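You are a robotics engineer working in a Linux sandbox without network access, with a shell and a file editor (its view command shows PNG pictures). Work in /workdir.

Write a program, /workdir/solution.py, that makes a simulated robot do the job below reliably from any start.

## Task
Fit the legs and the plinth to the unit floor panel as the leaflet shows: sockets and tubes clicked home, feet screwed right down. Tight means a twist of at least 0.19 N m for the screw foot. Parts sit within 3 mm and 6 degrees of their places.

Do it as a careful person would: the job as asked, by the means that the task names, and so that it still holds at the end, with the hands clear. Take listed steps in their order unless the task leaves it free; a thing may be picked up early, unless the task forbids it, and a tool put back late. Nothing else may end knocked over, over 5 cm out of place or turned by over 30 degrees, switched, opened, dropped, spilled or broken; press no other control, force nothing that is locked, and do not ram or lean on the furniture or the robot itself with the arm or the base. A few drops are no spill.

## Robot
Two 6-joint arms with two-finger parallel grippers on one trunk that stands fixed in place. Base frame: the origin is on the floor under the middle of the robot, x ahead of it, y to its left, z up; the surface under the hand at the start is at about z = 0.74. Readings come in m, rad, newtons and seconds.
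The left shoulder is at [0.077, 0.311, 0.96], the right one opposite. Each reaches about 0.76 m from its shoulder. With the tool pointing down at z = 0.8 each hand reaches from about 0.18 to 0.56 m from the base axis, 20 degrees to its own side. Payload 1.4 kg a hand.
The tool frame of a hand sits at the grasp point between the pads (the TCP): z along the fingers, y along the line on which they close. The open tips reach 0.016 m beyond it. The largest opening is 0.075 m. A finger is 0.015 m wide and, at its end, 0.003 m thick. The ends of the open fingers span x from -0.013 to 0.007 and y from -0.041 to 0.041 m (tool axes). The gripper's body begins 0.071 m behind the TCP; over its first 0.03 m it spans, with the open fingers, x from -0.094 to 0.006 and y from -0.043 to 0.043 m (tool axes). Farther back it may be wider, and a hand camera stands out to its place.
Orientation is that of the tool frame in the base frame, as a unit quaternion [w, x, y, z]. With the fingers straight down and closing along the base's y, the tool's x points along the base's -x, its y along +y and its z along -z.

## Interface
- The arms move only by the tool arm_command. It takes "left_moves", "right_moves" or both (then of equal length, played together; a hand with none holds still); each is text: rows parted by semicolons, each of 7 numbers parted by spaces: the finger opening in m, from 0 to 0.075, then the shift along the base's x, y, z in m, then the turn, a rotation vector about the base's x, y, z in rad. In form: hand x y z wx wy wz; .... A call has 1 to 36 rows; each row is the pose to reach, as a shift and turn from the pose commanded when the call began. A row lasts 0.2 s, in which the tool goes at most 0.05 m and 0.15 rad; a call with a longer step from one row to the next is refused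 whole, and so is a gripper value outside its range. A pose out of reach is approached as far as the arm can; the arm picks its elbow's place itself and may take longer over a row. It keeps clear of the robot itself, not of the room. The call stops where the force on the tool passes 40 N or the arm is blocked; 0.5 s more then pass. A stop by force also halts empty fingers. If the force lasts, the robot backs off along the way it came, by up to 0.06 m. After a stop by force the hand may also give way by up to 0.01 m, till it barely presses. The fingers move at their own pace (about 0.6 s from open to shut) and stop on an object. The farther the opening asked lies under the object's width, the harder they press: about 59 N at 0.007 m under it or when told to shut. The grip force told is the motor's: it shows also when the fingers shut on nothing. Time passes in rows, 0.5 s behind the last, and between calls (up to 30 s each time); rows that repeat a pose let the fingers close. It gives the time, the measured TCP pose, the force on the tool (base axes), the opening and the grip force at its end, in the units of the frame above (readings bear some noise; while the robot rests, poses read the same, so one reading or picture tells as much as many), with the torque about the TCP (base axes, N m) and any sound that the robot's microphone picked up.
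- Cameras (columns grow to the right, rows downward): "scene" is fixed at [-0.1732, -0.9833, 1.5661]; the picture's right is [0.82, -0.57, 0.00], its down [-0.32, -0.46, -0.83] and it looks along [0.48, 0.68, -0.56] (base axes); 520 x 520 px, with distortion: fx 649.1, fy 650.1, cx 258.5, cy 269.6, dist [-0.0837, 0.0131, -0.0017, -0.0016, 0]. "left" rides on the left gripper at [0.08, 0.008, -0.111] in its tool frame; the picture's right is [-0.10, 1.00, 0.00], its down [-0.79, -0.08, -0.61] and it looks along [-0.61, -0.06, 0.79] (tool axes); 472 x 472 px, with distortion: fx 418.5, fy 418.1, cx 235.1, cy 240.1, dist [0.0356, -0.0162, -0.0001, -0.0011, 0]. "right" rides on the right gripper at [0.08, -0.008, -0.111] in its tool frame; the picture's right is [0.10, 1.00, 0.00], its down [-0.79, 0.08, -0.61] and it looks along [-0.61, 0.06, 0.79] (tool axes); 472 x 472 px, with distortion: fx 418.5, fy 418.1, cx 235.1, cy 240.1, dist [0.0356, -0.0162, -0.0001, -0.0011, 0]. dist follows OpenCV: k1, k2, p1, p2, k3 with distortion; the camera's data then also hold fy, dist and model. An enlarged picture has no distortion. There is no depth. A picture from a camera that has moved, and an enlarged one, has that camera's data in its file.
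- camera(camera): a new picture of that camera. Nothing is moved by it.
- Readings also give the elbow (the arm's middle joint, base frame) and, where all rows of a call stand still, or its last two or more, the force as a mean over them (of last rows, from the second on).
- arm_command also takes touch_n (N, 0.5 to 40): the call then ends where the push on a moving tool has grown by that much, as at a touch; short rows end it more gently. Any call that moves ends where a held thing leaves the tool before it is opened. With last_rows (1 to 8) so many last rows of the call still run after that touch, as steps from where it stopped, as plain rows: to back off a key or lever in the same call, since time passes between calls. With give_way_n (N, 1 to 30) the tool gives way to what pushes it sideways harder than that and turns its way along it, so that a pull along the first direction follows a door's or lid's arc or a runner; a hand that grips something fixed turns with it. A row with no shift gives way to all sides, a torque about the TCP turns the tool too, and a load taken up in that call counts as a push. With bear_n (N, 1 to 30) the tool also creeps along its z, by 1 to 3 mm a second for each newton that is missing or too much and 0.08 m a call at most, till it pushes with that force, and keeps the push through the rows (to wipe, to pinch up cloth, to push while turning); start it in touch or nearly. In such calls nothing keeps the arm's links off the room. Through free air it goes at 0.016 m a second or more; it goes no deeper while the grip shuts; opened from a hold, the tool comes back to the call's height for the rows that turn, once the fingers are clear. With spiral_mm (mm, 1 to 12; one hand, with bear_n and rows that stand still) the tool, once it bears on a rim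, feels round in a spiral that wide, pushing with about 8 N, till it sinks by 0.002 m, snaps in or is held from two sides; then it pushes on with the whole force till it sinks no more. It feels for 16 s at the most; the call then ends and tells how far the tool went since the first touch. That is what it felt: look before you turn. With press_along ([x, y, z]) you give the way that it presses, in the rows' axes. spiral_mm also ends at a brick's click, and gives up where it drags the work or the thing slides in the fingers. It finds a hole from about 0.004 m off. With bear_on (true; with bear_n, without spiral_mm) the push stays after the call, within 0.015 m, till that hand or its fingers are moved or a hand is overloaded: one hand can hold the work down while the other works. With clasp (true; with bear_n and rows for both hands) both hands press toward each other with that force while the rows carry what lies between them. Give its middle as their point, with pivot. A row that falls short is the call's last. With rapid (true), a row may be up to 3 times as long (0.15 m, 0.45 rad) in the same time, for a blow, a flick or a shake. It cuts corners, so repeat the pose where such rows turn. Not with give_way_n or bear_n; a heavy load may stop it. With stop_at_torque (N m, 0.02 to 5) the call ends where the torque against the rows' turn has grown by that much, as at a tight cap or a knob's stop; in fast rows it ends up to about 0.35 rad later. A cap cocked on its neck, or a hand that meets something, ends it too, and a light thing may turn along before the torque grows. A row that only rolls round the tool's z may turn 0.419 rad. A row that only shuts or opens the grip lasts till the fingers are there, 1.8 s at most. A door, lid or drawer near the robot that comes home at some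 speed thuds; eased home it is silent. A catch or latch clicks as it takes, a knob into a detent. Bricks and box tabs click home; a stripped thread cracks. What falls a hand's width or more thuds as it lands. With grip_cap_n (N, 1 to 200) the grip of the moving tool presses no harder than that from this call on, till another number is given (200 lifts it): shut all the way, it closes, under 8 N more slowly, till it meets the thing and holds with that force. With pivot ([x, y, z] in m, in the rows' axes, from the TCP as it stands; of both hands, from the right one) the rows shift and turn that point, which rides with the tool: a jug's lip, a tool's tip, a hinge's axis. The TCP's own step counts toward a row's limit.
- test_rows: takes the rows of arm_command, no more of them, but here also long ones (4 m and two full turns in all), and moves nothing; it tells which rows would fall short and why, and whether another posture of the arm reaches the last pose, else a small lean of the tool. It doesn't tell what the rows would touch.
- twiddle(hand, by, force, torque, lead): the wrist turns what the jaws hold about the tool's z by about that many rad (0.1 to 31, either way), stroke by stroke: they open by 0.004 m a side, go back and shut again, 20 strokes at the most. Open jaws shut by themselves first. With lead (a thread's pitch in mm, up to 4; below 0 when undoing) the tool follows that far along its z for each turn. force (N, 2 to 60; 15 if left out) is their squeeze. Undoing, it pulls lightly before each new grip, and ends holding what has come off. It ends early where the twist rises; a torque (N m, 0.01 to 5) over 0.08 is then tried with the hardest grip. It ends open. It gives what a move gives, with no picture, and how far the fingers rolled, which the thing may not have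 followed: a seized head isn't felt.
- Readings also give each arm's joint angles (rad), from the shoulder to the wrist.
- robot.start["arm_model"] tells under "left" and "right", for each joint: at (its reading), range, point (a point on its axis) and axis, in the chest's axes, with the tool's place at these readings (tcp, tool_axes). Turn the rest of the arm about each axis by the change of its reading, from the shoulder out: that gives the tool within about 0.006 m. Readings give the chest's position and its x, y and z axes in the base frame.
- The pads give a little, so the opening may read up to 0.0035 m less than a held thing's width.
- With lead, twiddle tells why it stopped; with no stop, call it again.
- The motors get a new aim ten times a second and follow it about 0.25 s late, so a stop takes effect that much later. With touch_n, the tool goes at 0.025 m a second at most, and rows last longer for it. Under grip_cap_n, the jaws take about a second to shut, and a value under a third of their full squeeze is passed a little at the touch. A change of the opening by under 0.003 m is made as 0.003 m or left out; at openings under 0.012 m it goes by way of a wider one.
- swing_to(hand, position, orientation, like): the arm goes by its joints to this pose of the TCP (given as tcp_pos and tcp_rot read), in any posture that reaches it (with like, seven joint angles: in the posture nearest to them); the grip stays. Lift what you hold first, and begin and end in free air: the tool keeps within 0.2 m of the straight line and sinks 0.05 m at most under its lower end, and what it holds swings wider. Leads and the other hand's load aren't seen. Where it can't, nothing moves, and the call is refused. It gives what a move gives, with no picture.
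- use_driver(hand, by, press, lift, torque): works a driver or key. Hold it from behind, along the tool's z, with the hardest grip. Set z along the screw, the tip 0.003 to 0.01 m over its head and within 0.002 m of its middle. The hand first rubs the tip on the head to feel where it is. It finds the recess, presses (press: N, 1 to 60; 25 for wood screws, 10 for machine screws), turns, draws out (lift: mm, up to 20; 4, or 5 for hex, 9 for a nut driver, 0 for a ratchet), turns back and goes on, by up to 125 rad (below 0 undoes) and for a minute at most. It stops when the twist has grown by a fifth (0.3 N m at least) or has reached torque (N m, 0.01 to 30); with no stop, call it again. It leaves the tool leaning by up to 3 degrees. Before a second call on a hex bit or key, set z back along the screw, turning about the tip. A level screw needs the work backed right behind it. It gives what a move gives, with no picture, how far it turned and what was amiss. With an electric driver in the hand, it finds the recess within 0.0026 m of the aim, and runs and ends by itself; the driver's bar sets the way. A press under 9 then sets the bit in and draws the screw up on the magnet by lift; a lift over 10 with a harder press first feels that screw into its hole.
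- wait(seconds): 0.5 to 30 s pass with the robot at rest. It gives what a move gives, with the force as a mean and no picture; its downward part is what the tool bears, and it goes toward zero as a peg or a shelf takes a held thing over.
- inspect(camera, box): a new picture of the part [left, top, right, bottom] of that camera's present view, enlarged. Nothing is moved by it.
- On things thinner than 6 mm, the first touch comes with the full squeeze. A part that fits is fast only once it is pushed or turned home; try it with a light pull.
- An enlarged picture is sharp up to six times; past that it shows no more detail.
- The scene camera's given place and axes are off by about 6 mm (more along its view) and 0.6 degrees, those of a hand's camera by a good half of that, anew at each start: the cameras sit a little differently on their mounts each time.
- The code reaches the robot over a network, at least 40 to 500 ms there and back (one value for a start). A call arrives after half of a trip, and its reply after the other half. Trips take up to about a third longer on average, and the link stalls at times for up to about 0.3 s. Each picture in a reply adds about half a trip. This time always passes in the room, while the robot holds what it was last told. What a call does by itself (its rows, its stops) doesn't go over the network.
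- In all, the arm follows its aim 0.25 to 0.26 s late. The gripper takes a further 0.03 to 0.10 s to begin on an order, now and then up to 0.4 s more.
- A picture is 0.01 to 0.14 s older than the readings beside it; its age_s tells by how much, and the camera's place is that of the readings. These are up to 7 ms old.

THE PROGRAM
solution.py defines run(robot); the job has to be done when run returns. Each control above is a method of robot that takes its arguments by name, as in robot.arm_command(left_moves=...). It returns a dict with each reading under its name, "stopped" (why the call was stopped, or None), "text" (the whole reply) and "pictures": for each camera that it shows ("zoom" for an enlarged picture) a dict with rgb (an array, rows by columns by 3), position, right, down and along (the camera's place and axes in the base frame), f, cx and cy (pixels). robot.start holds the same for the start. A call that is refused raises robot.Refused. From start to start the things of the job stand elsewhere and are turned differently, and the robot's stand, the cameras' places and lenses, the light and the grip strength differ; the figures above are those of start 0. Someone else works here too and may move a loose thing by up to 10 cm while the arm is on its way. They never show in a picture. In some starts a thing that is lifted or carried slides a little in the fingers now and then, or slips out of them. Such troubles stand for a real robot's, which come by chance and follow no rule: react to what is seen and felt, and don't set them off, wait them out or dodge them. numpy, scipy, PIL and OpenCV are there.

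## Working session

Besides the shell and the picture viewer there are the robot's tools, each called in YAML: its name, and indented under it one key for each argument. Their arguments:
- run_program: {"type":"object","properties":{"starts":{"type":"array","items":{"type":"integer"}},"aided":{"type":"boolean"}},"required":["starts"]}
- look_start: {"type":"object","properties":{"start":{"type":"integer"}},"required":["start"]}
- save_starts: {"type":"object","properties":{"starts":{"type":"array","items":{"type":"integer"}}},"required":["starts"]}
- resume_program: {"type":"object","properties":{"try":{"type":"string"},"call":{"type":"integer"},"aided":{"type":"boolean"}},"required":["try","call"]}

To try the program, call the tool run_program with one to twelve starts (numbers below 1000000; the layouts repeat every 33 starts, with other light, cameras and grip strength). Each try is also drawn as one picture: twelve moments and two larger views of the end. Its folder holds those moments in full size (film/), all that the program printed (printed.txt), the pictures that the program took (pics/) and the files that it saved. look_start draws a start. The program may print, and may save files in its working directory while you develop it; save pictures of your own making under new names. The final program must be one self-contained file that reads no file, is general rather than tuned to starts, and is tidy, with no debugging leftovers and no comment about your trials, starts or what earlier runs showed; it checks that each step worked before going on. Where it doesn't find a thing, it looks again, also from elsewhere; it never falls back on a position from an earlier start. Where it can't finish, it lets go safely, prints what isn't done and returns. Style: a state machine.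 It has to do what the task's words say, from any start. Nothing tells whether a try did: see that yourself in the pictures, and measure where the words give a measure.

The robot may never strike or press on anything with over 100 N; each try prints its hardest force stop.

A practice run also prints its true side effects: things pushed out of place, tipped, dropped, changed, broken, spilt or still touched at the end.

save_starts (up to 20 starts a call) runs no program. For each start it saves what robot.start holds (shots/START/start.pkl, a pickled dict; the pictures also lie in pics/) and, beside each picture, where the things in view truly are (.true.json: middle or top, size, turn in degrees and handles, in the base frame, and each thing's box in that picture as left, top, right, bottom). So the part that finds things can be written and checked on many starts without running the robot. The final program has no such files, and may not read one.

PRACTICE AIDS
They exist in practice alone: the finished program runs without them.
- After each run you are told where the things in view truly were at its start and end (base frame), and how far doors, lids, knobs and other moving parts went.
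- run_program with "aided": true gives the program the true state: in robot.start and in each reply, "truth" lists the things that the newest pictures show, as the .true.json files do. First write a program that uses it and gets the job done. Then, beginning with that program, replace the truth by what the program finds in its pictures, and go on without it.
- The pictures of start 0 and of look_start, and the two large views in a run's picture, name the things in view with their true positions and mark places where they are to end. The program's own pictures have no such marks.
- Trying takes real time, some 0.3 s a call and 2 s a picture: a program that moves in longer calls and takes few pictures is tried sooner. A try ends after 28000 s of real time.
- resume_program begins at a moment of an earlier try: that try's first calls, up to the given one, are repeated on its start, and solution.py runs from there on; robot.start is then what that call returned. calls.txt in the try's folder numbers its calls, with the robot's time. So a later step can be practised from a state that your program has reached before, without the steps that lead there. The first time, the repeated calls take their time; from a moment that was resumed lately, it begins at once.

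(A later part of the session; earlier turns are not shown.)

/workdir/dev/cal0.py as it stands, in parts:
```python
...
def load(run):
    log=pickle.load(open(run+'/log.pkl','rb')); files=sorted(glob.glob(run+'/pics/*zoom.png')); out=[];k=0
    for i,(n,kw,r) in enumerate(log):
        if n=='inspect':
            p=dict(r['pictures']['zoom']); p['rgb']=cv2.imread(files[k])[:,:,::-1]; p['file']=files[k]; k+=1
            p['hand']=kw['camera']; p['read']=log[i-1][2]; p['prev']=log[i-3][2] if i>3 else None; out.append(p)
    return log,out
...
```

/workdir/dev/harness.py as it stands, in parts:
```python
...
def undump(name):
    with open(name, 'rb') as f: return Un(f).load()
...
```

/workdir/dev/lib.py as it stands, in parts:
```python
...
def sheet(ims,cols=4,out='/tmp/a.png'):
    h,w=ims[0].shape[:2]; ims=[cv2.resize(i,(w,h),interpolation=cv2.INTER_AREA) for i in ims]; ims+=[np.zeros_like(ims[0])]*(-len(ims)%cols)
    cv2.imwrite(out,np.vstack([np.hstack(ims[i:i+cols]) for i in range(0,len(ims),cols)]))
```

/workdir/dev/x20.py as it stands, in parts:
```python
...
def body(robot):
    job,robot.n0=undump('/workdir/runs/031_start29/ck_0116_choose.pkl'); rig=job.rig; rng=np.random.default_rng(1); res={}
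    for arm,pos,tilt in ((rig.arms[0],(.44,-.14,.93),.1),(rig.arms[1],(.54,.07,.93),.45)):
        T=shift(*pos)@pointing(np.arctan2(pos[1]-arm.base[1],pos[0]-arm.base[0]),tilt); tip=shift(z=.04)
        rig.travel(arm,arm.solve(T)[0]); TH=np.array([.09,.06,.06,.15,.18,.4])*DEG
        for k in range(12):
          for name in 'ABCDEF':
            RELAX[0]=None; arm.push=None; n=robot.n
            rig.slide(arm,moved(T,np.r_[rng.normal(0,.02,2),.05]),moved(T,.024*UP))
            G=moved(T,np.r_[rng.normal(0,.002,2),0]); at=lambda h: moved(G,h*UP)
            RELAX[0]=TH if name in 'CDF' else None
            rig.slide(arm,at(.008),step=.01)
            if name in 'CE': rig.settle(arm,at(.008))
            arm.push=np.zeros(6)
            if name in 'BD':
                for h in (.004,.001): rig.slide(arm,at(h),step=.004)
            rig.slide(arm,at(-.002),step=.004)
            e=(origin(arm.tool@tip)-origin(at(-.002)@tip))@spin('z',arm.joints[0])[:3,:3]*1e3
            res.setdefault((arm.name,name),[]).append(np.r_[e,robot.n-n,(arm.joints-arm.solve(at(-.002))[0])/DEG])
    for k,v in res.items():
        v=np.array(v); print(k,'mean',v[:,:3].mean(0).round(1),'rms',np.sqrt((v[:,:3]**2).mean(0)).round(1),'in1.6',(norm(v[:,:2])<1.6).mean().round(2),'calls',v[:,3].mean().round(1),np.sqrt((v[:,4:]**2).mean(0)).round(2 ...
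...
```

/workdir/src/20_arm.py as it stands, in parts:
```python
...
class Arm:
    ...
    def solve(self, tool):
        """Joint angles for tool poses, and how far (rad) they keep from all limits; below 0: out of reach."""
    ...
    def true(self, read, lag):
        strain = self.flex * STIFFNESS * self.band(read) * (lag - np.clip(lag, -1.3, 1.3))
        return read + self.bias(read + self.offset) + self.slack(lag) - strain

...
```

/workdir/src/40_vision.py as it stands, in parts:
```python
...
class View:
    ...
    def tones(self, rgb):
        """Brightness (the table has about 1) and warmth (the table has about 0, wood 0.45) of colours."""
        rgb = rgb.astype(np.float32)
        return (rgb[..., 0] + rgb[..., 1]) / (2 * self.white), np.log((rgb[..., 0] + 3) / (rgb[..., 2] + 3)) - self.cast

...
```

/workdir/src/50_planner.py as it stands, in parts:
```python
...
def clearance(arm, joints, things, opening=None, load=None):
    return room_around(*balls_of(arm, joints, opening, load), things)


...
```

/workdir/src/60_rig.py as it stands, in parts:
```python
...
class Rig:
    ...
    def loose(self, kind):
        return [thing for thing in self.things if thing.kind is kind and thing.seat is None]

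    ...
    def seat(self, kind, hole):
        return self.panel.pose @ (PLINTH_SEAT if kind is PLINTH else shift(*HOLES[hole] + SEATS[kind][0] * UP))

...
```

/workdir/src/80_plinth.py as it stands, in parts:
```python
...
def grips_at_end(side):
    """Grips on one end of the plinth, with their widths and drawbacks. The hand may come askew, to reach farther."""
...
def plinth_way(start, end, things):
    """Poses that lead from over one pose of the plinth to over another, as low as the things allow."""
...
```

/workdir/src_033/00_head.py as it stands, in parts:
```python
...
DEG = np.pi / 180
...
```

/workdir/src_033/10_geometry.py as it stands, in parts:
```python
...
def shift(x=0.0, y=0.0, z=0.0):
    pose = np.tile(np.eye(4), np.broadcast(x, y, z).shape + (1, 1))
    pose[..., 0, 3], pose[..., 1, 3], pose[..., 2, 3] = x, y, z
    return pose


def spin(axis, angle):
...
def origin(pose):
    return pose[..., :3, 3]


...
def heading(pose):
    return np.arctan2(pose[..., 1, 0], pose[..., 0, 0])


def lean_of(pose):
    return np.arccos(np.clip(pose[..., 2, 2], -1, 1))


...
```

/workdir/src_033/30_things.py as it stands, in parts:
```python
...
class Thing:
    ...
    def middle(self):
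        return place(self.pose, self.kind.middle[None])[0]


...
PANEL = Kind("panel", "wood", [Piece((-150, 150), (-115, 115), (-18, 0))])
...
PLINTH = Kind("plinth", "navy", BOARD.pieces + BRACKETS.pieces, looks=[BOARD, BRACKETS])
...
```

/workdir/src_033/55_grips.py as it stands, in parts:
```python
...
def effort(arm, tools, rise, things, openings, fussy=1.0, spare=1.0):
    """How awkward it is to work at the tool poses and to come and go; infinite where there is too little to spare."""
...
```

```bash
cd /workdir; cat dev/layouts.py; cat dev/lib.py; python3 - <<'E'
import json,glob
for s in range(33):
    f=glob.glob(f'/workdir/shots/{s}/pics/*scene*.true.json') or glob.glob(f'/workdir/shots/{s}/*scene*.true.json')
    if not f: print(s,'none'); continue
    t=json.load(open(f[0])); t=t if isinstance(t,list) else t.get('things',t)
    p=[x for x in t if 'panel' in x['name']]; n=[x for x in t if 'navy' in x['name']]; st=[x for x in t if 'plinth' in x['name'] and 'navy' not in x['name'] and 'clip' not in x['name']]
    print(s,[(x['centre'],x['yaw']) for x in p],[(x['centre'],x['yaw'],x['tilt']) for x in n],[(x['name'],x['centre'][:2],x['yaw']) for x in st])
E
```

```text
import json
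def layout(s):
    seen = {}
    for f in sorted(glob.glob(f'/workdir/shots/{s}/pics/*.true.json'), key=lambda f: 'scene' not in f):
        d = json.load(open(f)); d = d if isinstance(d, list) else d.get('things', d)
        for t in d: seen.setdefault((t['name'], tuple(np.round(t['centre'], 2))), t)
    truth = list(seen.values()); tp = true_things(truth, 'panel')[0]
    panel = shift(*tp['centre'][:2], 0.758) @ spin('z', tp['yaw'] * DEG)
    return panel, things_from_truth(truth, panel), truth
def fake_rig(s):
    class R: start = pickle.load(open(f'/workdir/shots/{s}/start.pkl', 'rb'))
    rig = Rig(R); panel, things, truth = layout(s)
    rig.things = [Thing(PLATFORM, shift()), Thing(ROOM, shift(*origin(panel)[:2], TABLE)), Thing(PANEL, panel)] + things
    return rig
import glob
for _f in sorted(glob.glob('/workdir/src/*.py'))+['/workdir/dev/harness.py']: exec(compile(open(_f).read(),_f,'exec'))
def overlay(view,things,scale=1.0,colour=(0,255,0),hand=False,im=None):
    if im is None: im=cv2.resize(view.rgb[:,:,::-1],None,fx=scale,fy=scale,interpolation=cv2.INTER_CUBIC).copy()
    for t in things:
        if t.kind.tone is None or (t.middle-origin(view.pose))@axis_of(view.pose,'z')<.03: continue
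        X,n,_=view.outline(t.kind,t.pose)
        if len(X):
            for u in (view.project(place(t.pose,X))+.5)*scale-.5:
                if np.abs(u).max()<5000: cv2.circle(im,tuple(np.round(u*4).astype(int).tolist()),3,colour,-1,cv2.LINE_AA,2)
    if hand:
        for c in cv2.findContours(view.hidden(margin=0),cv2.RETR_LIST,cv2.CHAIN_APPROX_SIMPLE)[0]: cv2.polylines(im,[((c+.5)*scale).astype(np.int32)],True,(0,0,255),1)
    return im
def sheet(ims,cols=4,out='/tmp/a.png'):
    h,w=ims[0].shape[:2]; ims=[cv2.resize(i,(w,h),interpolation=cv2.INTER_AREA) for i in ims]; ims+=[np.zeros_like(ims[0])]*(-len(ims)%cols)
    cv2.imwrite(out,np.vstack([np.hstack(ims[i:i+cols]) for i in range(0,len(ims),cols)]))
0 [([0.501, -0.015, 0.749], -88.0)] [([0.702, -0.009, 0.805], -85.0, 0)] []
1 [([0.5, -0.102, 0.749], -92.0)] [([0.678, -0.009, 0.805], -81.0, 0)] []
2 [([0.495, 0.05, 0.749], -90.0)] [([0.692, 0.115, 0.805], -89.0, 0)] []
3 [([0.424, -0.099, 0.749], -93.0)] [([0.652, -0.041, 0.805], -69.0, 0)] []
4 [([0.505, 0.037, 0.749], -90.0)] [([0.664, 0.025, 0.805], -90.0, 0)] []
5 [([0.403, -0.154, 0.749], -90.0)] [([0.584, -0.165, 0.805], -86.0, 0)] []
6 [([0.456, 0.017, 0.749], -90.0)] [([0.663, 0.012, 0.805], -97.0, 0)] []
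7 [([0.445, 0.0, 0.749], -90.0)] [([0.641, -0.009, 0.805], -95.0, 0)] []
8 [([0.505, -0.099, 0.749], -89.0)] [([0.663, -0.1, 0.805], -90.0, 0)] []
9 [([0.458, -0.145, 0.749], -89.0)] [([0.635, -0.132, 0.805], -99.0, 0)] []
10 [([0.414, -0.04, 0.749], -92.0)] [([0.654, -0.02, 0.805], -106.0, 0)] []
11 [([0.407, -0.161, 0.749], -91.0)] [([0.646, -0.17, 0.805], -90.0, 0)] []
12 [([0.463, -0.045, 0.749], -6.0)] [([0.672, -0.074, 0.805], -89.0, 0)] []
13 [([0.445, -0.1, 0.749], -90.0)] [([0.648, -0.098, 0.805], -80.0, 0)] []
14 [([0.445, 0.2, 0.749], -90.0)] [([0.645, 0.139, 0.805], -96.0, 0)] []
15 [([0.495, -0.1, 0.749], -90.0)] [([0.758, -0.09, 0.8], -86.0, 0)] []
16 [([0.445, -0.05, 0.749], -90.0)] [([0.636, -0.085, 0.805], -106.0, 0)] []
17 [([0.454, -0.067, 0.749], -88.0)] [([0.619, -0.135, 0.805], -90.0, 0)] []
18 [([0.404, -0.15, 0.749], -90.0)] [([0.587, -0.127, 0.805], -81.0, 0)] []
19 [([0.545, -0.05, 0.749], -90.0)] [([0.711, -0.035, 0.805], -85.0, 0)] []
20 [([0.414, 0.118, 0.749], -92.0)] [([0.618, 0.07, 0.805], -94.0, 0)] []
21 [([0.425, -0.006, 0.749], -87.0)] [([0.658, 0.005, 0.805], -78.0, 0)] []
22 [([0.429, -0.043, 0.749], -92.0)] [([0.662, -0.029, 0.805], -82.0, 0)] []
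23 [([0.468, -0.149, 0.749], -87.0)] [([0.65, -0.144, 0.805], -88.0, 0)] []
24 [([0.395, 0.05, 0.749], -90.0)] [([0.652, 0.123, 0.8], -90.0, 0)] []
25 [([0.445, -0.1, 0.749], -90.0)] [([0.634, -0.15, 0.805], -73.0, 0)] []
26 [([0.434, 0.057, 0.749], -90.0)] [([0.63, 0.159, 0.805], -107.0, 0)] []
27 [([0.455, 0.058, 0.749], -2.0)] [([0.66, 0.064, 0.805], -90.0, 0)] []
28 [([0.424, -0.107, 0.749], -96.0)] [([0.628, -0.083, 0.805], -102.0, 0)] []
29 [([0.49, -0.05, 0.749], -97.0)] [([0.681, -0.009, 0.805], -96.0, 0)] []
30 [([0.397, -0.162, 0.749], -93.0)] [([0.573, -0.119, 0.805], -83.0, 0)] []
31 [([0.549, -0.106, 0.749], -90.0)] [([0.738, -0.044, 0.805], -84.0, 0)] []
32 [([0.475, 0.053, 0.749], -86.0)] [([0.696, -0.012, 0.805], -98.0, 0)] []
```

```bash
cd /workdir; for s in 8 19 15 31 3 12 26; do echo -n "$s: "; grep -E "TRUE screw foot" runs/035_start$s/trace.txt | tail -1 | cut -c1-14 | tr '\n' ' '; ls runs/035_start$s/ck_*choose.pkl | sed 's/.*ck_//; s/_choose.pkl//' | tail -9 | tr '\n' ' '; echo; done; cat dev/see.py; cat dev/lg.py
```

```text
8: [813 1595s]    0636 0658 0721 0739 0763 0813 0880 0962 1051 
19: [1039 2005s]   0905 0942 0961 0986 1039 1120 1170 1218 1264 
15: [825 1921s]    0775 0825 0891 0939 0993 1049 1105 1159 1190 
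31: [1065 2457s]   0984 1011 1065 1118 1172 1226 1282 1334 1390 
3: [999 2078s]    0927 0947 0999 1052 1106 1160 1212 1264 1320 
12: [888 1742s]    0759 0793 0818 0888 0917 0998 1048 1096 1146 
26: [767 1609s]    0652 0700 0722 0767 0854 0904 0950 1000 1048 
# see.py cols size files... : crops of kept views around the first thing
exec(open('/workdir/dev/lib.py').read())
cols=int(sys.argv[1]); size=float(sys.argv[2]); ims=[]
for f in sys.argv[3:]:
    v,things=undump(f); im=overlay(v,things,2,hand=True)
    if size:
        p=things[0].middle; c=v.project(p[None])[0]; h=size/2*v.focal/norm(p-origin(v.pose)); im=cv2.warpAffine(im,np.float32([[100/h,0,200-200*c[0]/h],[0,100/h,200-200*c[1]/h]]),(400,400))
    else: im=cv2.resize(im,(472,472),interpolation=cv2.INTER_AREA)
    cv2.putText(im,f.split('runs/')[-1][:-4],(2,14),0,.45,(0,0,255)); ims.append(im)
sheet(ims,cols)
# lg.py run_start from to [thing] [text width]: the calls
import pickle,sys,numpy as np,re
np.set_printoptions(precision=3,suppress=True,linewidth=200)
L=pickle.load(open(f'/workdir/runs/{sys.argv[1]}/log.pkl','rb'))
n0=int(re.match(r'\[(\d+)',open(f'/workdir/runs/{sys.argv[1]}/trace.txt').readlines()[-1]).group(1))-len(L)
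last=None
for i in range(int(sys.argv[2]),int(sys.argv[3])+1):
    name,kw,d=L[i-1-n0]; h='left' if 'left_moves' in kw or kw.get('camera')=='left' else 'right'
    rows=kw.get(h+'_moves','').split(';')
    if name=='inspect': print(i,'look',kw['camera'])
    else: print(i,h,len(rows),np.array(d[h+'_tcp_pos']),d[h+'_force'],d[h+'_gripper_width'],d['stopped'] or '',' '.join(l for l in d['text'].split('\n') if not l.startswith(('left_','right_','chest','clock','left joints','right joints')))[:int(sys.argv[5]) if len(sys.argv)>5 else 100])
    if len(sys.argv)>4 and d.get('truth'):
        t=[(t['centre'],t['yaw'],t['tilt']) for t in d['truth'] if sys.argv[4] in t['name']]
        if t!=last: print('    ',t)
        last=t
```

```bash
cd /workdir; cat src/72_fitting.py src/75_screwing.py
```

```text
# ---------------------------------------------------------------- seating a part

CUP = Kind("socket in the panel", "black", SOCKET.pieces[1:])
POST = Kind("socket with its tube", "black", CUP.pieces + [Drum(16, 20, 104.8)])


class Search:
    """Where to try for a hole, given the places at which a pin did not go in."""

    def __init__(self, spread, capture=0.0016):
        self.places = np.stack(np.meshgrid(*[np.arange(-26, 27) * 0.0005] * 2, indexing="ij"), -1)
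        self.spared = np.ones(self.places.shape[:2])
        self.spread, self.capture = spread, capture

    def best(self, expected=(0, 0), doubt=0.0):
        off = self.places - expected
        odds = self.spared * (np.exp(-0.5 * np.sum(off * (off @ np.linalg.inv(doubt + np.eye(2) * self.spread ** 2)), -1)) + 0.01)
        return self.places.reshape(-1, 2)[np.argmax(cv2.GaussianBlur(odds, (0, 0), 2))]

    def missed(self, at):
        self.spared *= 1 - 0.8 * np.exp(-(norm(self.places - at) / self.capture) ** 4)


class Fitting:
    """Brings a hand's load into its seat, while the other hand's camera watches from the side.

    mouth: where the holding arm's readings have the load's tip as it enters the seat. doubt: the covariance of that.
    """

    def __init__(self, rig, arm, hole, tool):
        self.rig, self.arm, self.hole, self.part, self.watcher = rig, arm, hole, arm.load, None
        self.kind, self.depth = arm.load.kind, SEATS[arm.load.kind][1]
        self.end = shift(z=self.kind.corners[:, 2].min())
        self.turn = inverse(rig.seat(self.kind, hole)) @ tool @ self.part.pose
        self.mouth, self.doubt = self.modelled_mouth(), np.diag([0.005, 0.005, 0.002]) ** 2

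    def modelled_mouth(self):
        return origin(self.rig.seat(self.kind, self.hole) @ self.end) + self.depth * UP

    @property
    def tip(self):
        return origin(self.arm.tool @ self.part.pose @ self.end)

    @property
    def sunk(self):
        return self.mouth[2] - self.tip[2]

    def tool_at(self, height, spot=None):
        """The tool pose with the load upright and its tip so high over the mouth, or over another spot."""
        pose = self.rig.seat(self.kind, self.hole) @ self.turn
        pose[:3, 3] = np.append(self.mouth[:2] if spot is None else spot, self.mouth[2] + height)
        return pose @ inverse(self.part.pose @ self.end)

    def believe(self, mouth, doubt):
        """Weighs a new measure of the mouth against the ones before; one that is far off counts less."""
        news = mouth - self.mouth
        doubt = doubt * max(1.0, news @ np.linalg.solve(self.doubt + doubt, news) / 8)
        gain = self.doubt @ np.linalg.inv(self.doubt + doubt)
        self.mouth, self.doubt = self.mouth + gain @ news, self.doubt - gain @ self.doubt + np.eye(3) * 0.0003 ** 2

    def sight(self, views):
        """Measures the way from the load's tip to the mouth in views from one place. Returns whether the seat showed.

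        The watcher's views also tell where the panel lies and how the load leans.
        """
        rig, arm, tip, aside = self.rig, self.arm, self.tip, views[0].arm is self.watcher
        load, leeway = Thing(self.kind, arm.tool @ self.part.pose), [0.003, 0.003, 0.002, 0.002, 0.002, 0.008]
        around = [hand_as_thing(arm)] * aside + [thing for thing in rig.things if thing.kind.tone in ("black", "grey")
                                                 and (thing.kind is CLIP or thing not in rig.fitted(hole=self.hole))]
        if aside:
            panel = best_fit(views[:1], PANEL, rig.panel.pose, leeway, around + rig.fitted() + [load], self.modelled_mouth())
            say("  panel", (between(rig.panel.pose, panel.pose) * 1e3).round(1), panel.matched, round(panel.share, 2))  # dev
            if panel.share > 0.5 and panel.matched > 70:
                rig.place_panel(panel.pose)
        base, mouth = rig.panel, self.modelled_mouth()
        if self.kind is not SOCKET:
            base = Thing(CUP if self.kind is TUBE else POST, rig.seat(SOCKET, self.hole))
        seat = best_fit(views, base.kind, base.pose, leeway, around + [load], mouth)
        held = best_fit(views, self.kind, load.pose, [0.003] * 3 + [0.015] * 3, around + [base] * (base is not rig.panel), tip)
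        seen_tip, seen_mouth = origin(held.pose @ self.end), place(seat.pose @ inverse(base.pose), mouth[None])[0]
        before = self.mouth  # dev
        shows = seat.share > 0.4 and seat.matched > 11
        if shows and held.share > 0.3:
            ray = unit(tip - origin(views[0].pose))
            self.believe(tip + seen_mouth - seen_tip,
                         seat.doubt + held.doubt + np.eye(3) * 0.0004 ** 2 + np.outer(ray, ray) * 0.005 ** 2)
            if aside:
                self.part.pose = inverse(arm.tool) @ moved(held.pose, tip - seen_tip)
        say("  sight", "side" if aside else "own ", "seat", seat.matched, round(seat.share, 2), "held", held.matched, round(held.share, 2), (between(load.pose, held.pose)[3:] / DEG).round(1), "meas", ((tip + seen_mouth - seen_tip - before) * 1e3).round(1), "upd", ((self.mouth - before) * 1e3).round(1), "sd", (np.sqrt(np.diag(self.doubt)) * 1e3).round(1))  # dev
        for view in views: keep(("side" if aside else "own") + str(views.index(view)), view, [Thing(base.kind, seat.pose), Thing(self.kind, held.pose)])  # dev
        return shows

    def watch(self):
        return bool(self.watcher) and self.sight([self.rig.look(self.watcher), self.rig.look(self.watcher, self.tip)])

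    def post_watcher(self):
        """Takes the other hand to where it sees tip and mouth across the holder's line of sight, and is not in the way."""
        rig, arm, watcher = self.rig, self.arm, self.rig.other(self.arm)
        watcher.opening = OPEN
        tools = np.array([arm.tool, self.tool_at(-self.depth), way_out(self.tool_at(HOVER), 0)[1]])
        things = rig.things + [arm_as_thing(arm, joints) for joints in arm.solve(tools)[0]]
        postures = viewpoints(watcher, self.mouth, (0.22, 0.48), things, 5000, (0.0, -0.22), 0.012)
        cameras = watcher.forward(postures) @ watcher.mount
        sights = self.mouth - origin(cameras)
        merits = (norm(np.cross(unit(sights), unit(self.mouth - origin(arm.tool @ arm.mount)))) - 1.5 * norm(sights)
                  - 4 * (unit(sights)[:, 2] + 0.6) ** 2)
        rings = place(YAWS[::4], np.array([(0.016, 0, 0), (0.028, 0, 0.012), (0.02, 0, -0.015)])).reshape(-1, 3)
        points = np.vstack([self.mouth + rings, self.tip + rings, place(rig.panel.pose, 1.4 * HOLES)])
        solid = [hand_as_thing(arm)] + [thing for thing in rig.things if thing.kind in (TUBE, FOOT, PLINTH)
                                        and thing not in rig.fitted(hole=self.hole)]
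        best = sorted(np.argsort(-merits)[:60], key=lambda k: -merits[k]
                      - 2 * rig.latest[watcher.name].would_show(cameras[k], points, solid).mean())
        for joints in postures[best[:3]]:
            if rig.can_travel(watcher, joints):
                rig.travel(watcher, joints, alone=False)
                self.watcher = watcher
                return

    def aloft(self):
        """Joint angles that hold the load over its seat, so that both can be seen."""
        joints, room = self.arm.solve(np.array([self.tool_at(height) for height in (0.022, 0.017, 0.012)]))
        return joints[np.argmax(np.minimum(room, 0.02))]

    def feel_in(self):
        """Looks, dabs the load on the rim and slides it there toward the hole, over and over, until it sinks in."""
        rig, arm, start, search = self.rig, self.arm, self.mouth[:2], Search(0.0013)
        rig.travel(arm, self.aloft())
        self.post_watcher()
        for _ in range(8):
            own = sight_load(rig, arm)
            if not any([self.watch(), self.sight([own])]):
                raise Setback("the panel is not where it was")
            aim = start + search.best(self.mouth[:2] - start, self.doubt[:2, :2])
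            rig.slide(arm, self.tool_at(HOVER, aim), step=0.006)
            say("  hover", ((self.tip[:2] - aim) * 1e3).round(1), arm.lag.round(1))  # dev
            arm.push = np.zeros(6)
            for slid in range(3):
                rig.slide(arm, self.tool_at(-0.008 - 0.001 * slid, aim), step=0.004)
                if 0.002 < self.sunk < 0.006:
                    self.watch()
                say("  peck" if not slid else "  slide", "aim", ((aim - self.mouth[:2]) * 1e3).round(1), "at", ((self.tip - self.mouth)[:2] * 1e3).round(1), "sunk", round(self.sunk * 1e3, 1), arm.force)  # dev
                if self.sunk > 0.0045:
                    return
                if self.sunk < 0.0018:
                    self.believe(self.tip, np.diag([1.0, 1.0, 0.001]) ** 2)
                    search.missed(self.tip[:2] - start)
                wish = start + search.best(self.mouth[:2] - start, self.doubt[:2, :2])
                aim = aim + wish - self.tip[:2] + 0.0015 * unit(wish - self.tip[:2])
            rig.slide(arm, self.tool_at(HOVER, self.tip[:2]), step=0.005, hold=0)
            arm.push = None
            rig.slide(arm, arm.forward(self.aloft()))
        raise Setback(f"the {self.kind.name} did not go in")

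    def press(self, tool, force):
        """Pushes the load straight down."""
        arm = self.arm
        arm.push = np.r_[-force * UP, np.cross(origin(tool @ self.part.pose) - origin(tool), -force * UP)]
        self.rig.move({arm: arm.solve(tool)[0]})
        say("  press", force, "sunk", round(self.sunk * 1e3, 1), "lean", round(lean_of(arm.tool @ arm.load.pose) / DEG, 1), arm.force)  # dev

    def send_home(self):
        """Lowers the load, presses it until it clicks if it is one that does, and lets go; a foot is left on its thread."""
        rig, arm, part, clicks, spot = self.rig, self.arm, self.part, self.rig.clicks, self.tip[:2]
        short = THREAD_LENGTH * (self.kind is FOOT)
        if self.kind in (CLIP, FOOT):
            rig.slide(arm, self.tool_at(short - self.depth - 0.004, spot), step=0.008)
            say("  lowered", round((self.sunk - self.depth + short) * 1e3, 1), arm.force)  # dev
            seated = self.sunk > 0.93 * (self.depth - short) - 0.002
        else:
            tool = self.tool_at(-self.depth, spot)
            rig.slide(arm, tool, step=0.005)
            for force in (10, 16, 21, 25, 29, 33):
                if rig.clicks == clicks:
                    self.press(tool, force)
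            self.press(tool, 0)
            seated = rig.clicks > clicks
        if not seated:
            rig.slide(arm, self.tool_at(HOVER, spot), step=0.008)
            raise Setback(f"the {self.kind.name} did not go home")
        seat = rig.seat(self.kind, self.hole)
        part.pose = moved(seat @ spin("z", heading(inverse(seat) @ arm.tool @ part.pose)), short * UP)
        part.seat, part.home = (self.kind, self.hole), self.kind is not FOOT
        rig.things.append(part)
        let_go(rig, arm, opening_for(arm.held_width), LIFT if self.kind is FOOT else self.depth + HOVER)
        verdict(rig, arm, part)  # dev
# ---------------------------------------------------------------- screwing a foot down

TIGHT = 0.19
WRIST_FRICTION = 0.17


def plan_strokes(rig, foot):
    """The arm, the grip and the number of steps of YAWS by which it can turn the foot clockwise from there."""
    grips = GRIPS[FOOT][0]
    styles = np.flatnonzero(lean_of(grips[0] @ spin("x", np.pi)) < 46 * DEG)
    able = Station(rig.arms, foot, rig.obstacles(foot), "rest").taking[..., styles] < 2.0
    runs = np.cumprod([np.roll(able, k, 1) for k in range(20)], 0).sum(0) - 1
    merit = np.log(np.maximum(runs, 0.01)) - 2 * lean_of(grips[0, styles] @ spin("x", np.pi)) ** 2
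    hand, turn, style = np.unravel_index(np.argmax(merit), merit.shape)
    if runs[hand, turn, style] < 1:
        raise Setback("the foot cannot be reached for turning")
    return rig.arms[hand], grips[turn, styles[style]], runs[hand, turn, style] * 10 * DEG


def swivel(rig, arm, foot, grip, start, end, pace, **options):
    """Takes the hand round the foot's axis. Returns the angle reached, and whether the twist stopped it."""
    angles = np.linspace(start, end, int(abs(end - start) / pace) + 2)[1:]
    reply = rig.move({arm: arm.solve(foot.pose @ spin("z", angles) @ grip)[0]}, **options)
    if "crack" in reply["text"]:
        print("a thread cracked")
    reached = end + wrapped(heading(inverse(foot.pose) @ arm.tool @ inverse(grip)) - end)
    return reached, bool(reply["stopped"])


def try_twist(rig, arm, foot, grip, start):
    """Leans on the foot by small turns, for as long as it offers resistance. Returns the angle reached."""
    angle = start
    for ahead in np.arange(2, 20, 1.5):
        angle = swivel(rig, arm, foot, grip, angle, start - ahead * DEG, 2 * DEG)[0]
        foot.home = arm.torque[2] > WRIST_FRICTION + 1.5 * TIGHT
        say("  check", arm.torque, round(-angle / DEG, 1), foot.home)  # dev
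        if foot.home or ahead > 3 and arm.torque[2] < WRIST_FRICTION + 0.02:
            break
    return angle


def turn_on(rig, arm, foot, grip, stroke):
    """One stroke with the foot held, slow toward the end of the thread. Returns the angle reached."""
    free, angle = 2 * np.pi * (THREAD_LENGTH / THREAD_PITCH - 0.12) - foot.turned, 0.0
    while angle > 10 * DEG - stroke and not foot.home:
        fast = free + angle > 10 * DEG
        end, pace, limit = (min(stroke, free), 7 * DEG, 0.5) if fast else (min(stroke, 12 * DEG - angle), 2.5 * DEG, 0.25)
        before, (angle, stopped) = angle, swivel(rig, arm, foot, grip, angle, -end, pace, stop_at_torque=limit)
        say("  stroke", round(-angle / DEG), "of", round(foot.turned / DEG), stopped, arm.torque, ((origin(arm.tool @ inverse(grip)) - origin(foot.pose)) * 1e3).round(1))  # dev
        if stopped or arm.torque[2] > WRIST_FRICTION + 0.05:
            angle = try_twist(rig, arm, foot, grip, angle)
        if angle > before - DEG:
            break
    return angle


def screw_down(rig, foot):
    """Turns the foot stroke by stroke until it resists with more than the twist asked for. Returns the arm used."""
    arm, grip, stroke = plan_strokes(rig, foot)
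    say("  strokes", arm.name, round(stroke / DEG), "tilt", round(lean_of(grip @ spin("x", np.pi)) / DEG))  # dev
    arm.opening = OPEN
    rig.travel(arm, arm.solve(way_out(foot.pose @ grip, LIFT)[1])[0])
    view, tube = rig.look(arm), rig.fitted(TUBE, foot.seat[1])[0]
    fit = best_fit([view], FOOT, foot.pose, [0.003, 0.003, 0.0007, 0.002, 0.002, 0],
                   [thing for thing in rig.obstacles(foot, tube) if thing.kind.tone == "black"])
    say("  foot", (between(foot.pose, fit.pose) * 1e3).round(1), fit.matched, round(fit.share, 2))  # dev
    keep("foot", view, [Thing(FOOT, fit.pose)])  # dev
    if fit.share > 0.45:
        rig.place_panel(moved(rig.panel.pose, origin(fit.pose) - origin(foot.pose)))
    reach_for(rig, arm, foot.pose @ grip)
    while not foot.home:
        rig.settle(arm, foot.pose @ grip, 0.0025)
        arm.push = np.zeros(6)
        rig.set_jaws({arm: 0.0})
        if arm.width < 0.02:
            rig.things.remove(foot)
            let_go(rig, arm, OPEN, LIFT)
            raise Setback("the foot is not in its tube", tube.middle)
        if abs(arm.width - 0.0535) > 0.004 or foot.turned > 4 * np.pi * THREAD_LENGTH / THREAD_PITCH:
            let_go(rig, arm, OPEN, LIFT)
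            raise Setback("the foot does not screw down")
        arm.push = np.r_[-3 * UP, np.cross(origin(foot.pose) - origin(arm.tool), -3 * UP)]
        angle = turn_on(rig, arm, foot, grip, stroke - 6 * DEG)
        foot.turned -= angle
        left = max(THREAD_LENGTH - THREAD_PITCH * foot.turned / (2 * np.pi), 0) * (not foot.home)
        foot.pose[2, 3] = rig.seat(*foot.seat)[2, 3] + left
        rig.set_jaws({arm: OPEN})
        arm.push = None
        if not foot.home:
            swivel(rig, arm, foot, grip, angle, 0.0, 7 * DEG)
    rig.slide(arm, *way_out(arm.tool, LIFT))
    return arm
```

```bash
cd /workdir; cat > dev/r1.py <<'E'
exec(open('/workdir/dev/lib.py').read())
for ck in sys.argv[1:]:
    job,n=undump('/workdir/runs/'+ck); rig=job.rig; pl=rig.loose(PLINTH)[0]
    print(ck,'plinth',origin(pl.pose).round(3),round(heading(pl.pose)/DEG),'panel',origin(rig.panel.pose).round(3))
    print('  ',[(t.kind.name,t.middle.round(2).tolist(),(t.kind.pieces[0].half*1e3).round().tolist()) for t in rig.things if t.kind.tone=='wood' and t.kind is not PANEL])
    things=[t for t in rig.things if t.kind is not PLINTH]
    for arm,side in zip(rig.arms,(1,-1)):
        print('  ',arm.name,'offset',(arm.offset/DEG).round(1))
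        poses,spans,costs=grips_at_end(side); sk=np.degrees(np.arcsin(abs(poses[:,0,1]))).round()
        for nm,pose in (('start',pl.pose),('seat',rig.seat(PLINTH,0))):
            r=arm.solve(pose@poses)[1]>0.02
            c=effort(arm,pose@poses,0.0,things+[Thing(PLINTH,pose)],spans+0.014,0,0.6)
            print('     ',nm,'reach skews',sk[r].min() if r.any() else None,'free',sorted(set(sk[np.isfinite(c)].tolist())))
E
python3 dev/r1.py 035_start31/ck_1065_choose.pkl 035_start3/ck_0999_choose.pkl 035_start15/ck_0825_choose.pkl 035_start19/ck_1039_choose.pkl 035_start8/ck_0813_choose.pkl
```

```text
035_start31/ck_1065_choose.pkl plinth [ 0.753 -0.061  0.746] -85 panel [ 0.559 -0.119  0.758]
   [('stand', [0.74, -0.06, 0.76], [77.0, 26.0, 16.0]), ('holder', [0.6, 0.13, 0.75], [80.0, 80.0, 11.0]), ('holder', [0.57, -0.38, 0.75], [80.0, 80.0, 11.0])]
   right offset [-0.8 -0.9  0.3 -2.2 -1.1 -3.9]
      start reach skews 45.0 free [45.0, 50.0, 55.0]
      seat reach skews 15.0 free [20.0, 25.0, 30.0, 35.0, 40.0, 45.0]
   left offset [-1.2 -1.2 -0.2 -5.1  1.  -4.6]
      start reach skews 25.0 free [30.0, 35.0, 40.0, 45.0, 50.0, 55.0]
      seat reach skews 10.0 free [10.0, 15.0, 20.0, 25.0, 30.0, 35.0, 40.0, 45.0]
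035_start3/ck_0999_choose.pkl plinth [ 0.661 -0.023  0.743] -67 panel [ 0.437 -0.09   0.758]
   [('stand', [0.65, -0.03, 0.76], [81.0, 25.0, 16.0]), ('holder', [0.49, -0.35, 0.75], [80.0, 80.0, 11.0]), ('holder', [0.48, 0.18, 0.75], [80.0, 80.0, 11.0])]
   right offset [ 1.8 -0.7 -0.3 -3.2 -0.4  2.7]
      start reach skews 45.0 free [45.0, 50.0, 55.0]
      seat reach skews 0.0 free [0.0, 5.0, 10.0, 15.0, 20.0, 25.0, 30.0, 35.0, 40.0, 45.0]
   left offset [ 1.6 -0.2 -0.7  0.5  0.4  5.2]
      start reach skews 0.0 free [0.0, 5.0, 10.0, 15.0, 20.0, 25.0, 30.0, 35.0, 40.0, 45.0, 50.0, 55.0]
      seat reach skews 0.0 free [0.0, 5.0, 10.0, 15.0, 20.0, 25.0, 30.0, 35.0, 40.0, 45.0]
035_start15/ck_0825_choose.pkl plinth [ 0.77  -0.091  0.741] -85 panel [ 0.503 -0.097  0.758]
   [('stand', [0.69, -0.1, 0.76], [46.0, 75.0, 16.0]), ('holder', [0.54, 0.16, 0.75], [80.0, 80.0, 11.0]), ('holder', [0.53, -0.37, 0.75], [80.0, 80.0, 11.0])]
   right offset [ 0.4 -0.6  0.  -2.3 -1.9  1.7]
      start reach skews 55.0 free [55.0]
      seat reach skews 10.0 free [10.0, 15.0, 20.0, 25.0, 30.0, 35.0, 40.0, 45.0]
   left offset [-1.2 -0.3 -0.9 -2.1  3.6 -0.9]
      start reach skews 40.0 free [40.0, 45.0, 50.0, 55.0]
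      seat reach skews 0.0 free [0.0, 5.0, 10.0, 15.0, 20.0, 25.0, 30.0, 35.0, 40.0, 45.0]
035_start19/ck_1039_choose.pkl plinth [ 0.718 -0.035  0.746] -85 panel [ 0.549 -0.053  0.758]
   [('stand', [0.71, -0.04, 0.76], [77.0, 26.0, 16.0]), ('holder', [0.59, -0.3, 0.75], [80.0, 80.0, 11.0]), ('holder', [0.58, 0.22, 0.75], [80.0, 80.0, 11.0])]
   right offset [-0.4 -0.6 -0.1 -1.2  0.5 -0.2]
      start reach skews 30.0 free [30.0, 35.0, 40.0, 45.0, 50.0, 55.0]
      seat reach skews 10.0 free [15.0, 20.0, 25.0, 30.0, 35.0, 40.0, 45.0]
   left offset [-0.1 -0.4 -0.8 -0.7  0.8 -0. ]
      start reach skews 15.0 free [15.0, 20.0, 25.0, 30.0, 35.0, 40.0, 45.0, 50.0, 55.0]
      seat reach skews 5.0 free [10.0, 15.0, 20.0, 25.0, 30.0, 35.0, 40.0, 45.0]
035_start8/ck_0813_choose.pkl plinth [ 0.662 -0.106  0.744] -90 panel [ 0.502 -0.11   0.758]
   [('stand', [0.65, -0.11, 0.76], [78.0, 24.0, 16.0]), ('holder', [0.54, 0.17, 0.75], [80.0, 80.0, 11.0]), ('holder', [0.53, -0.37, 0.75], [80.0, 80.0, 11.0])]
   right offset [-0.5 -0.9  0.4  0.9 -0.5 -1.8]
      start reach skews 20.0 free [20.0, 25.0, 30.0, 35.0, 40.0, 45.0, 50.0, 55.0]
      seat reach skews 15.0 free [15.0, 20.0, 25.0, 30.0, 35.0, 40.0, 45.0]
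   left offset [-0.3 -0.2 -0.7  0.6 -0.  -1.4]
      start reach skews 5.0 free [5.0, 10.0, 15.0, 20.0, 25.0, 30.0, 35.0, 40.0, 45.0, 50.0, 55.0]
      seat reach skews 0.0 free [0.0, 5.0, 10.0, 15.0, 20.0, 25.0, 30.0, 35.0, 40.0, 45.0]
```

```bash
cd /workdir; ls runs/035_start31/ runs/035_start31/film | grep -v -E "^v_|^ck_" | head -30
```

```text
runs/035_start31/:
calls.txt
film
film.png
log.pkl
pics
printed.txt
solution.py
trace.txt

runs/035_start31/film:
00_0s.png
01_92s.png
02_157s.png
03_338s.png
04_522s.png
05_893s.png
06_1102s.png
07_1519s.png
08_1873s.png
09_2553s.png
10_2984s.png
11_3334s.png
```

```bash
cd /workdir; cat > dev/r2.py <<'E'
exec(open('/workdir/dev/lib.py').read())
for ck in sys.argv[1:]:
    job,n=undump('/workdir/runs/'+ck); rig=job.rig; pl=rig.loose(PLINTH)[0]
    things=[t for t in rig.things if t.kind is not PLINTH]; seat=rig.seat(PLINTH,0)
    way=plinth_way(pl.pose,seat@shift(y=.012),things); print(ck,way[0,2,3],len(way))
    for arm,side in zip(rig.arms,(1,-1)):
        poses,spans,costs=grips_at_end(side); sk=np.degrees(np.arcsin(abs(poses[:,0,1]))).round(); ti=np.round(lean_of(poses@spin('x',np.pi))/DEG)
        cs=[effort(arm,pose@poses,0.0,things+[Thing(PLINTH,pose)],spans+0.014,0,0.6) for pose in (pl.pose,seat)]
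        both=np.isfinite(cs[0]+cs[1]); print('  ',arm.name,np.isfinite(cs).sum(1),both.sum())
        for nm,c in zip(('start','seat'),cs):
            m=np.isfinite(c)&(sk>=45); print('      ',nm,sorted(set(zip(sk[m].tolist(),ti[m].tolist())))[:14])
        able=np.flatnonzero(both)
        if len(able):
            joints,room=arm.solve(way[:,None]@poses[able]); gaps=clearance(arm,joints,things,spans[able]); print('     way',room.min(0).max(),gaps.min(0).max())
E
python3 dev/r2.py 035_start31/ck_1065_choose.pkl 035_start3/ck_0999_choose.pkl 035_start15/ck_0825_choose.pkl
```

```text
035_start31/ck_1065_choose.pkl 0.795 9
   right [ 14 175] 0
       start [(45.0, 80.0), (50.0, 72.0), (50.0, 76.0), (50.0, 80.0), (55.0, 68.0), (55.0, 72.0), (55.0, 76.0), (55.0, 80.0)]
       seat [(45.0, 40.0), (45.0, 44.0), (45.0, 48.0), (45.0, 52.0)]
   left [ 67 119] 16
       start [(45.0, 64.0), (45.0, 68.0), (45.0, 72.0), (45.0, 76.0), (45.0, 80.0), (50.0, 60.0), (50.0, 64.0), (50.0, 68.0), (50.0, 72.0), (50.0, 76.0), (50.0, 80.0), (55.0, 60.0), (55.0, 64.0), (55.0, 68.0)]
       seat [(45.0, 52.0)]
     way 0.2271712822602221 0.031928731410376804
035_start3/ck_0999_choose.pkl 0.795 11
   right [ 24 389] 0
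       start [(45.0, 80.0), (45.0, 84.0), (45.0, 88.0), (50.0, 72.0), (50.0, 76.0), (50.0, 80.0), (50.0, 84.0), (50.0, 88.0), (55.0, 64.0), (55.0, 68.0), (55.0, 72.0), (55.0, 76.0), (55.0, 80.0), (55.0, 84.0)]
       seat [(45.0, 40.0), (45.0, 44.0), (45.0, 48.0), (45.0, 52.0)]
   left [525 406] 364
       start [(45.0, 40.0), (45.0, 44.0), (45.0, 48.0), (45.0, 52.0), (45.0, 56.0), (45.0, 60.0), (45.0, 64.0), (45.0, 68.0), (45.0, 72.0), (45.0, 76.0), (45.0, 80.0), (50.0, 40.0), (50.0, 44.0), (50.0, 48.0)]
       seat [(45.0, 40.0), (45.0, 44.0), (45.0, 48.0), (45.0, 52.0)]
     way 0.8970720472201208 0.0406977959030664
035_start15/ck_0825_choose.pkl 0.795 12
   right [  3 290] 0
       start [(55.0, 80.0), (55.0, 84.0)]
       seat [(45.0, 40.0), (45.0, 44.0), (45.0, 48.0), (45.0, 52.0)]
   left [ 30 309] 3
       start [(45.0, 76.0), (45.0, 80.0), (45.0, 84.0), (45.0, 88.0), (50.0, 72.0), (50.0, 76.0), (50.0, 80.0), (50.0, 84.0), (50.0, 88.0), (55.0, 72.0), (55.0, 76.0), (55.0, 80.0), (55.0, 84.0), (55.0, 88.0)]
       seat [(45.0, 40.0), (45.0, 44.0), (45.0, 48.0), (45.0, 52.0)]
     way 0.0641151851298245 0.02553954628704449
```

View /workdir/runs/035_start31/film/11_3334s.png

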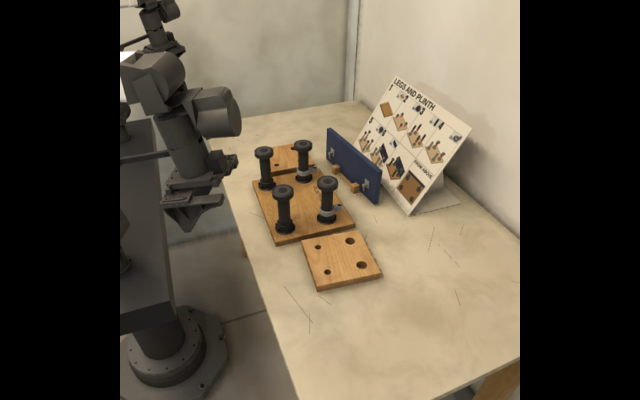

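```bash
cd /workdir; ls runs/035_start8/v_08[12]*  runs/035_start15/v_08[34]* runs/035_start15/v_11[678]* runs/035_start19/v_10[45]* runs/031*/v_*board* | sed 's/runs.//' | tr '\n' ' '; python3 dev/see.py 4 0 $(ls runs/035_start8/v_08[23]*{relocate,board}*.pkl | head -4) $(ls runs/035_start19/v_10[45]*{relocate,board}*.pkl | sort | tail -4) $(ls runs/035_start15/v_11{69,71,80,81}*)
```

```text
035_start15/v_0831_relocate.pkl 035_start15/v_0834_relocate.pkl 035_start15/v_0836_relocate.pkl 035_start15/v_0847_board0.pkl 035_start15/v_0848_board1.pkl 035_start15/v_1161_leg0.pkl 035_start15/v_1163_leg1.pkl 035_start15/v_1166_relocate.pkl 035_start15/v_1169_relocate.pkl 035_start15/v_1171_relocate.pkl 035_start15/v_1180_board0.pkl 035_start15/v_1181_board1.pkl 035_start15/v_1183_board0.pkl 035_start15/v_1184_board1.pkl 035_start19/v_1041_leg0.pkl 035_start19/v_1043_leg1.pkl 035_start19/v_1046_relocate.pkl 035_start19/v_1049_relocate.pkl 035_start19/v_1051_relocate.pkl 035_start19/v_1057_board0.pkl 035_start19/v_1058_board1.pkl 035_start8/v_0812_wide0.pkl 035_start8/v_0812_wide1.pkl 035_start8/v_0815_leg0.pkl 035_start8/v_0817_leg1.pkl 035_start8/v_0820_relocate.pkl 035_start8/v_0823_relocate.pkl 035_start8/v_0825_relocate.pkl ls: cannot access 'runs/031*/v_*board*': No such file or directory
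ls: cannot access 'runs/035_start8/v_08[23]*board*.pkl': No such file or directory
```

View /tmp/a.png

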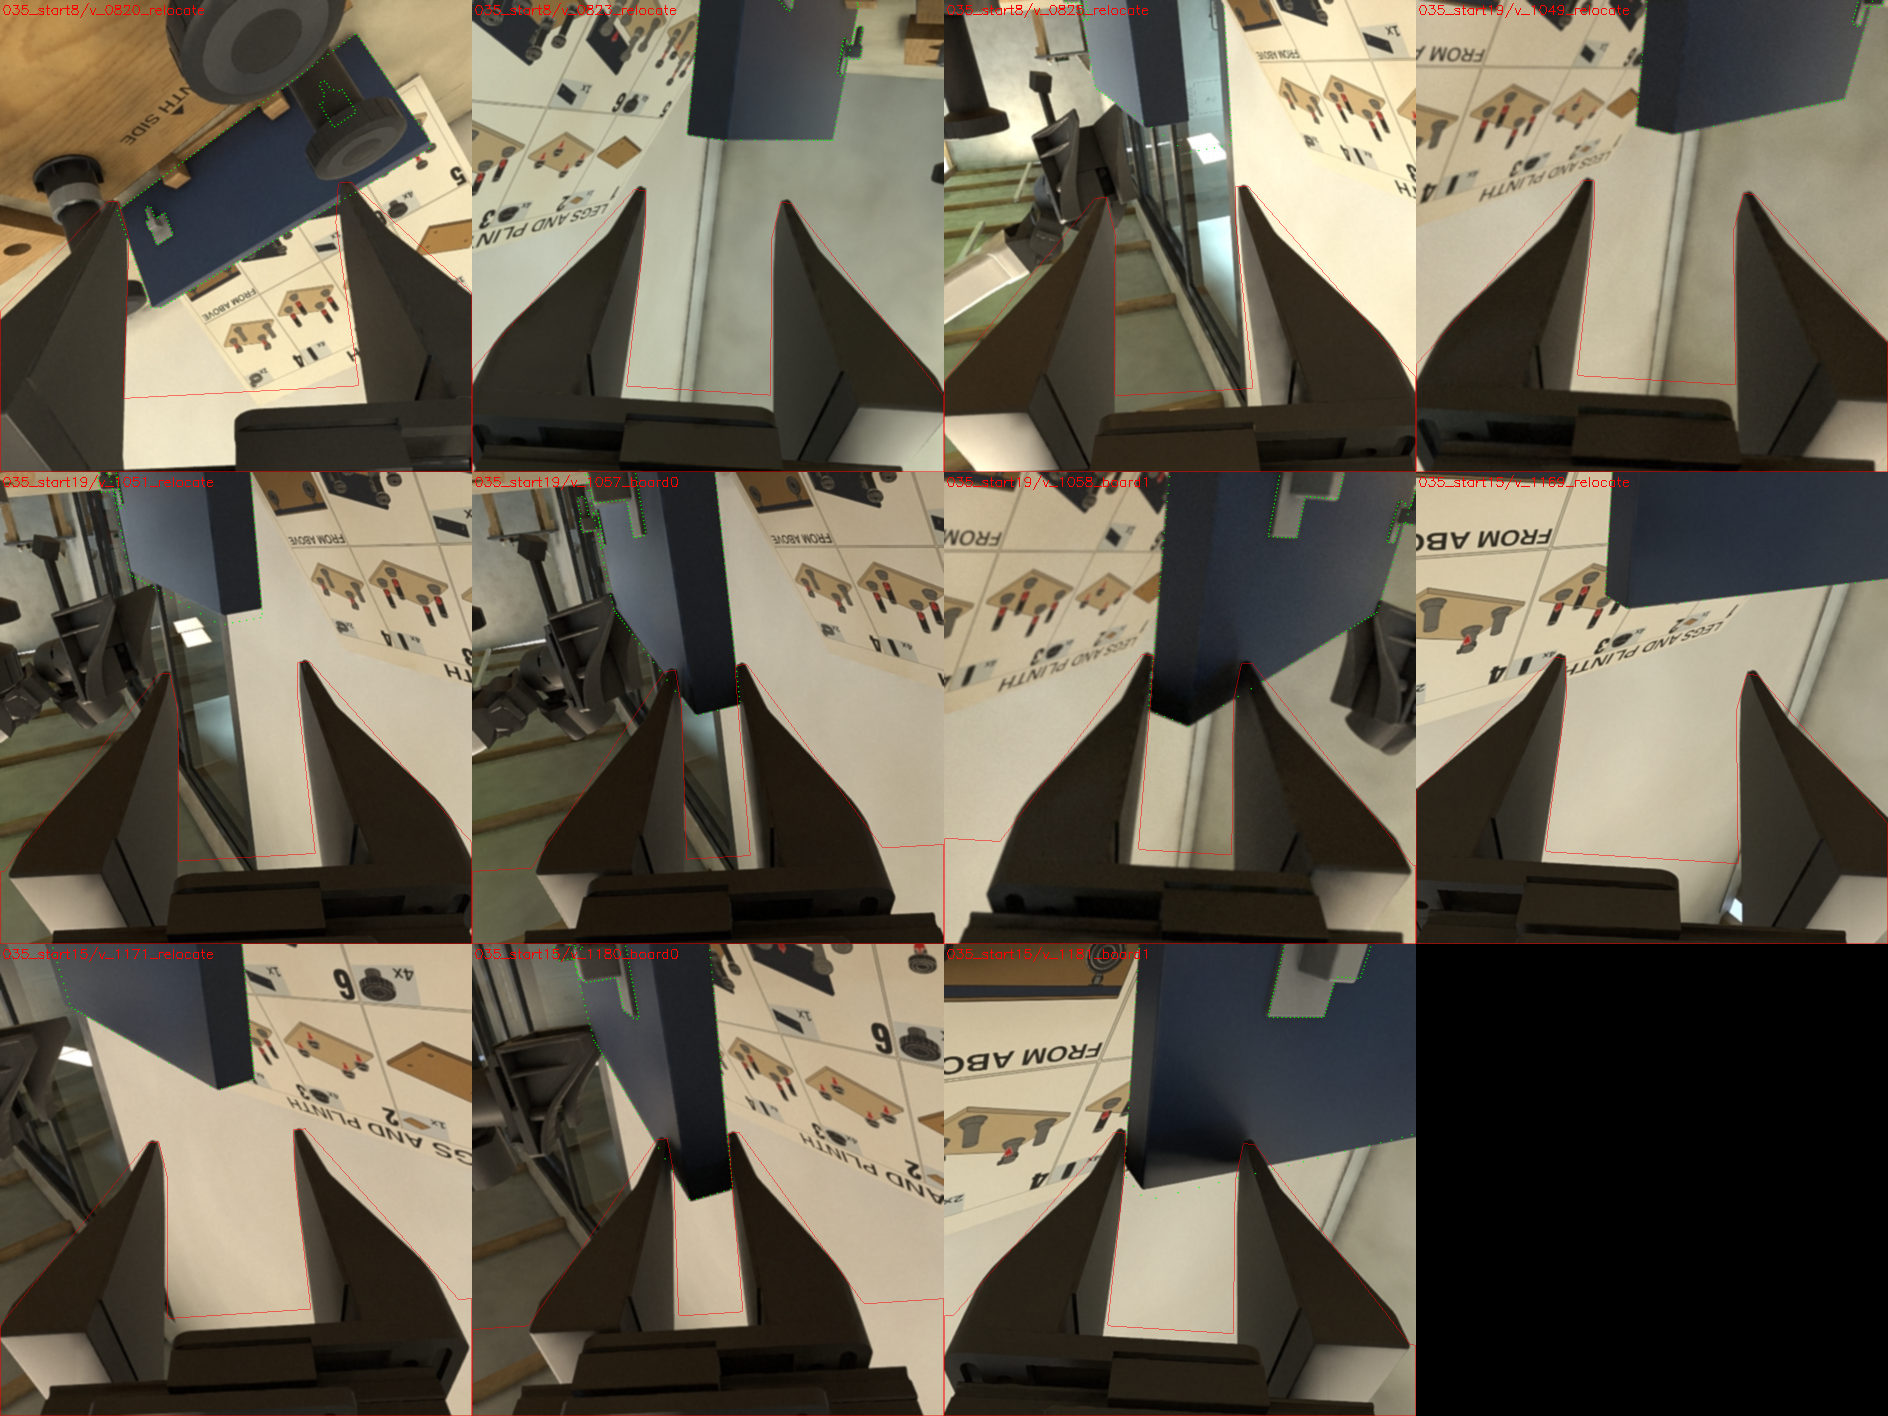

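```bash
cd /workdir; cat > dev/r3.py <<'E'
exec(open('/workdir/dev/lib.py').read())
ims=[]
for f in sys.argv[1:]:
    v,th=undump(f); rgb=v.rgb.astype(np.float32)+3
    light,warm=v.tones(v.rgb); blue=np.log(rgb[...,2]/rgb[...,1])+0.7*v.cast
    print(f,round(v.cast,2),round(v.white))
    ims+= [v.rgb[:,:,::-1].copy()]+[cv2.applyColorMap(np.clip(128+160*a,0,255).astype(np.uint8),cv2.COLORMAP_JET) for a in (-warm-.3,blue-.2)]
ims=[cv2.resize(i,(300,300),interpolation=cv2.INTER_AREA) for i in ims]
sheet(ims,6)
E
python3 dev/r3.py runs/035_start8/v_0825_relocate.pkl runs/035_start19/v_1051_relocate.pkl runs/035_start19/v_1057_board0.pkl runs/035_start15/v_1180_board0.pkl runs/035_start15/v_1181_board1.pkl runs/035_start12/v_0938_board0.pkl
```

```text
runs/035_start8/v_0825_relocate.pkl 0.35 248
runs/035_start19/v_1051_relocate.pkl 0.36 198
runs/035_start19/v_1057_board0.pkl 0.36 182
runs/035_start15/v_1180_board0.pkl 0.39 194
runs/035_start15/v_1181_board1.pkl 0.34 204
runs/035_start12/v_0938_board0.pkl 0.31 178
```

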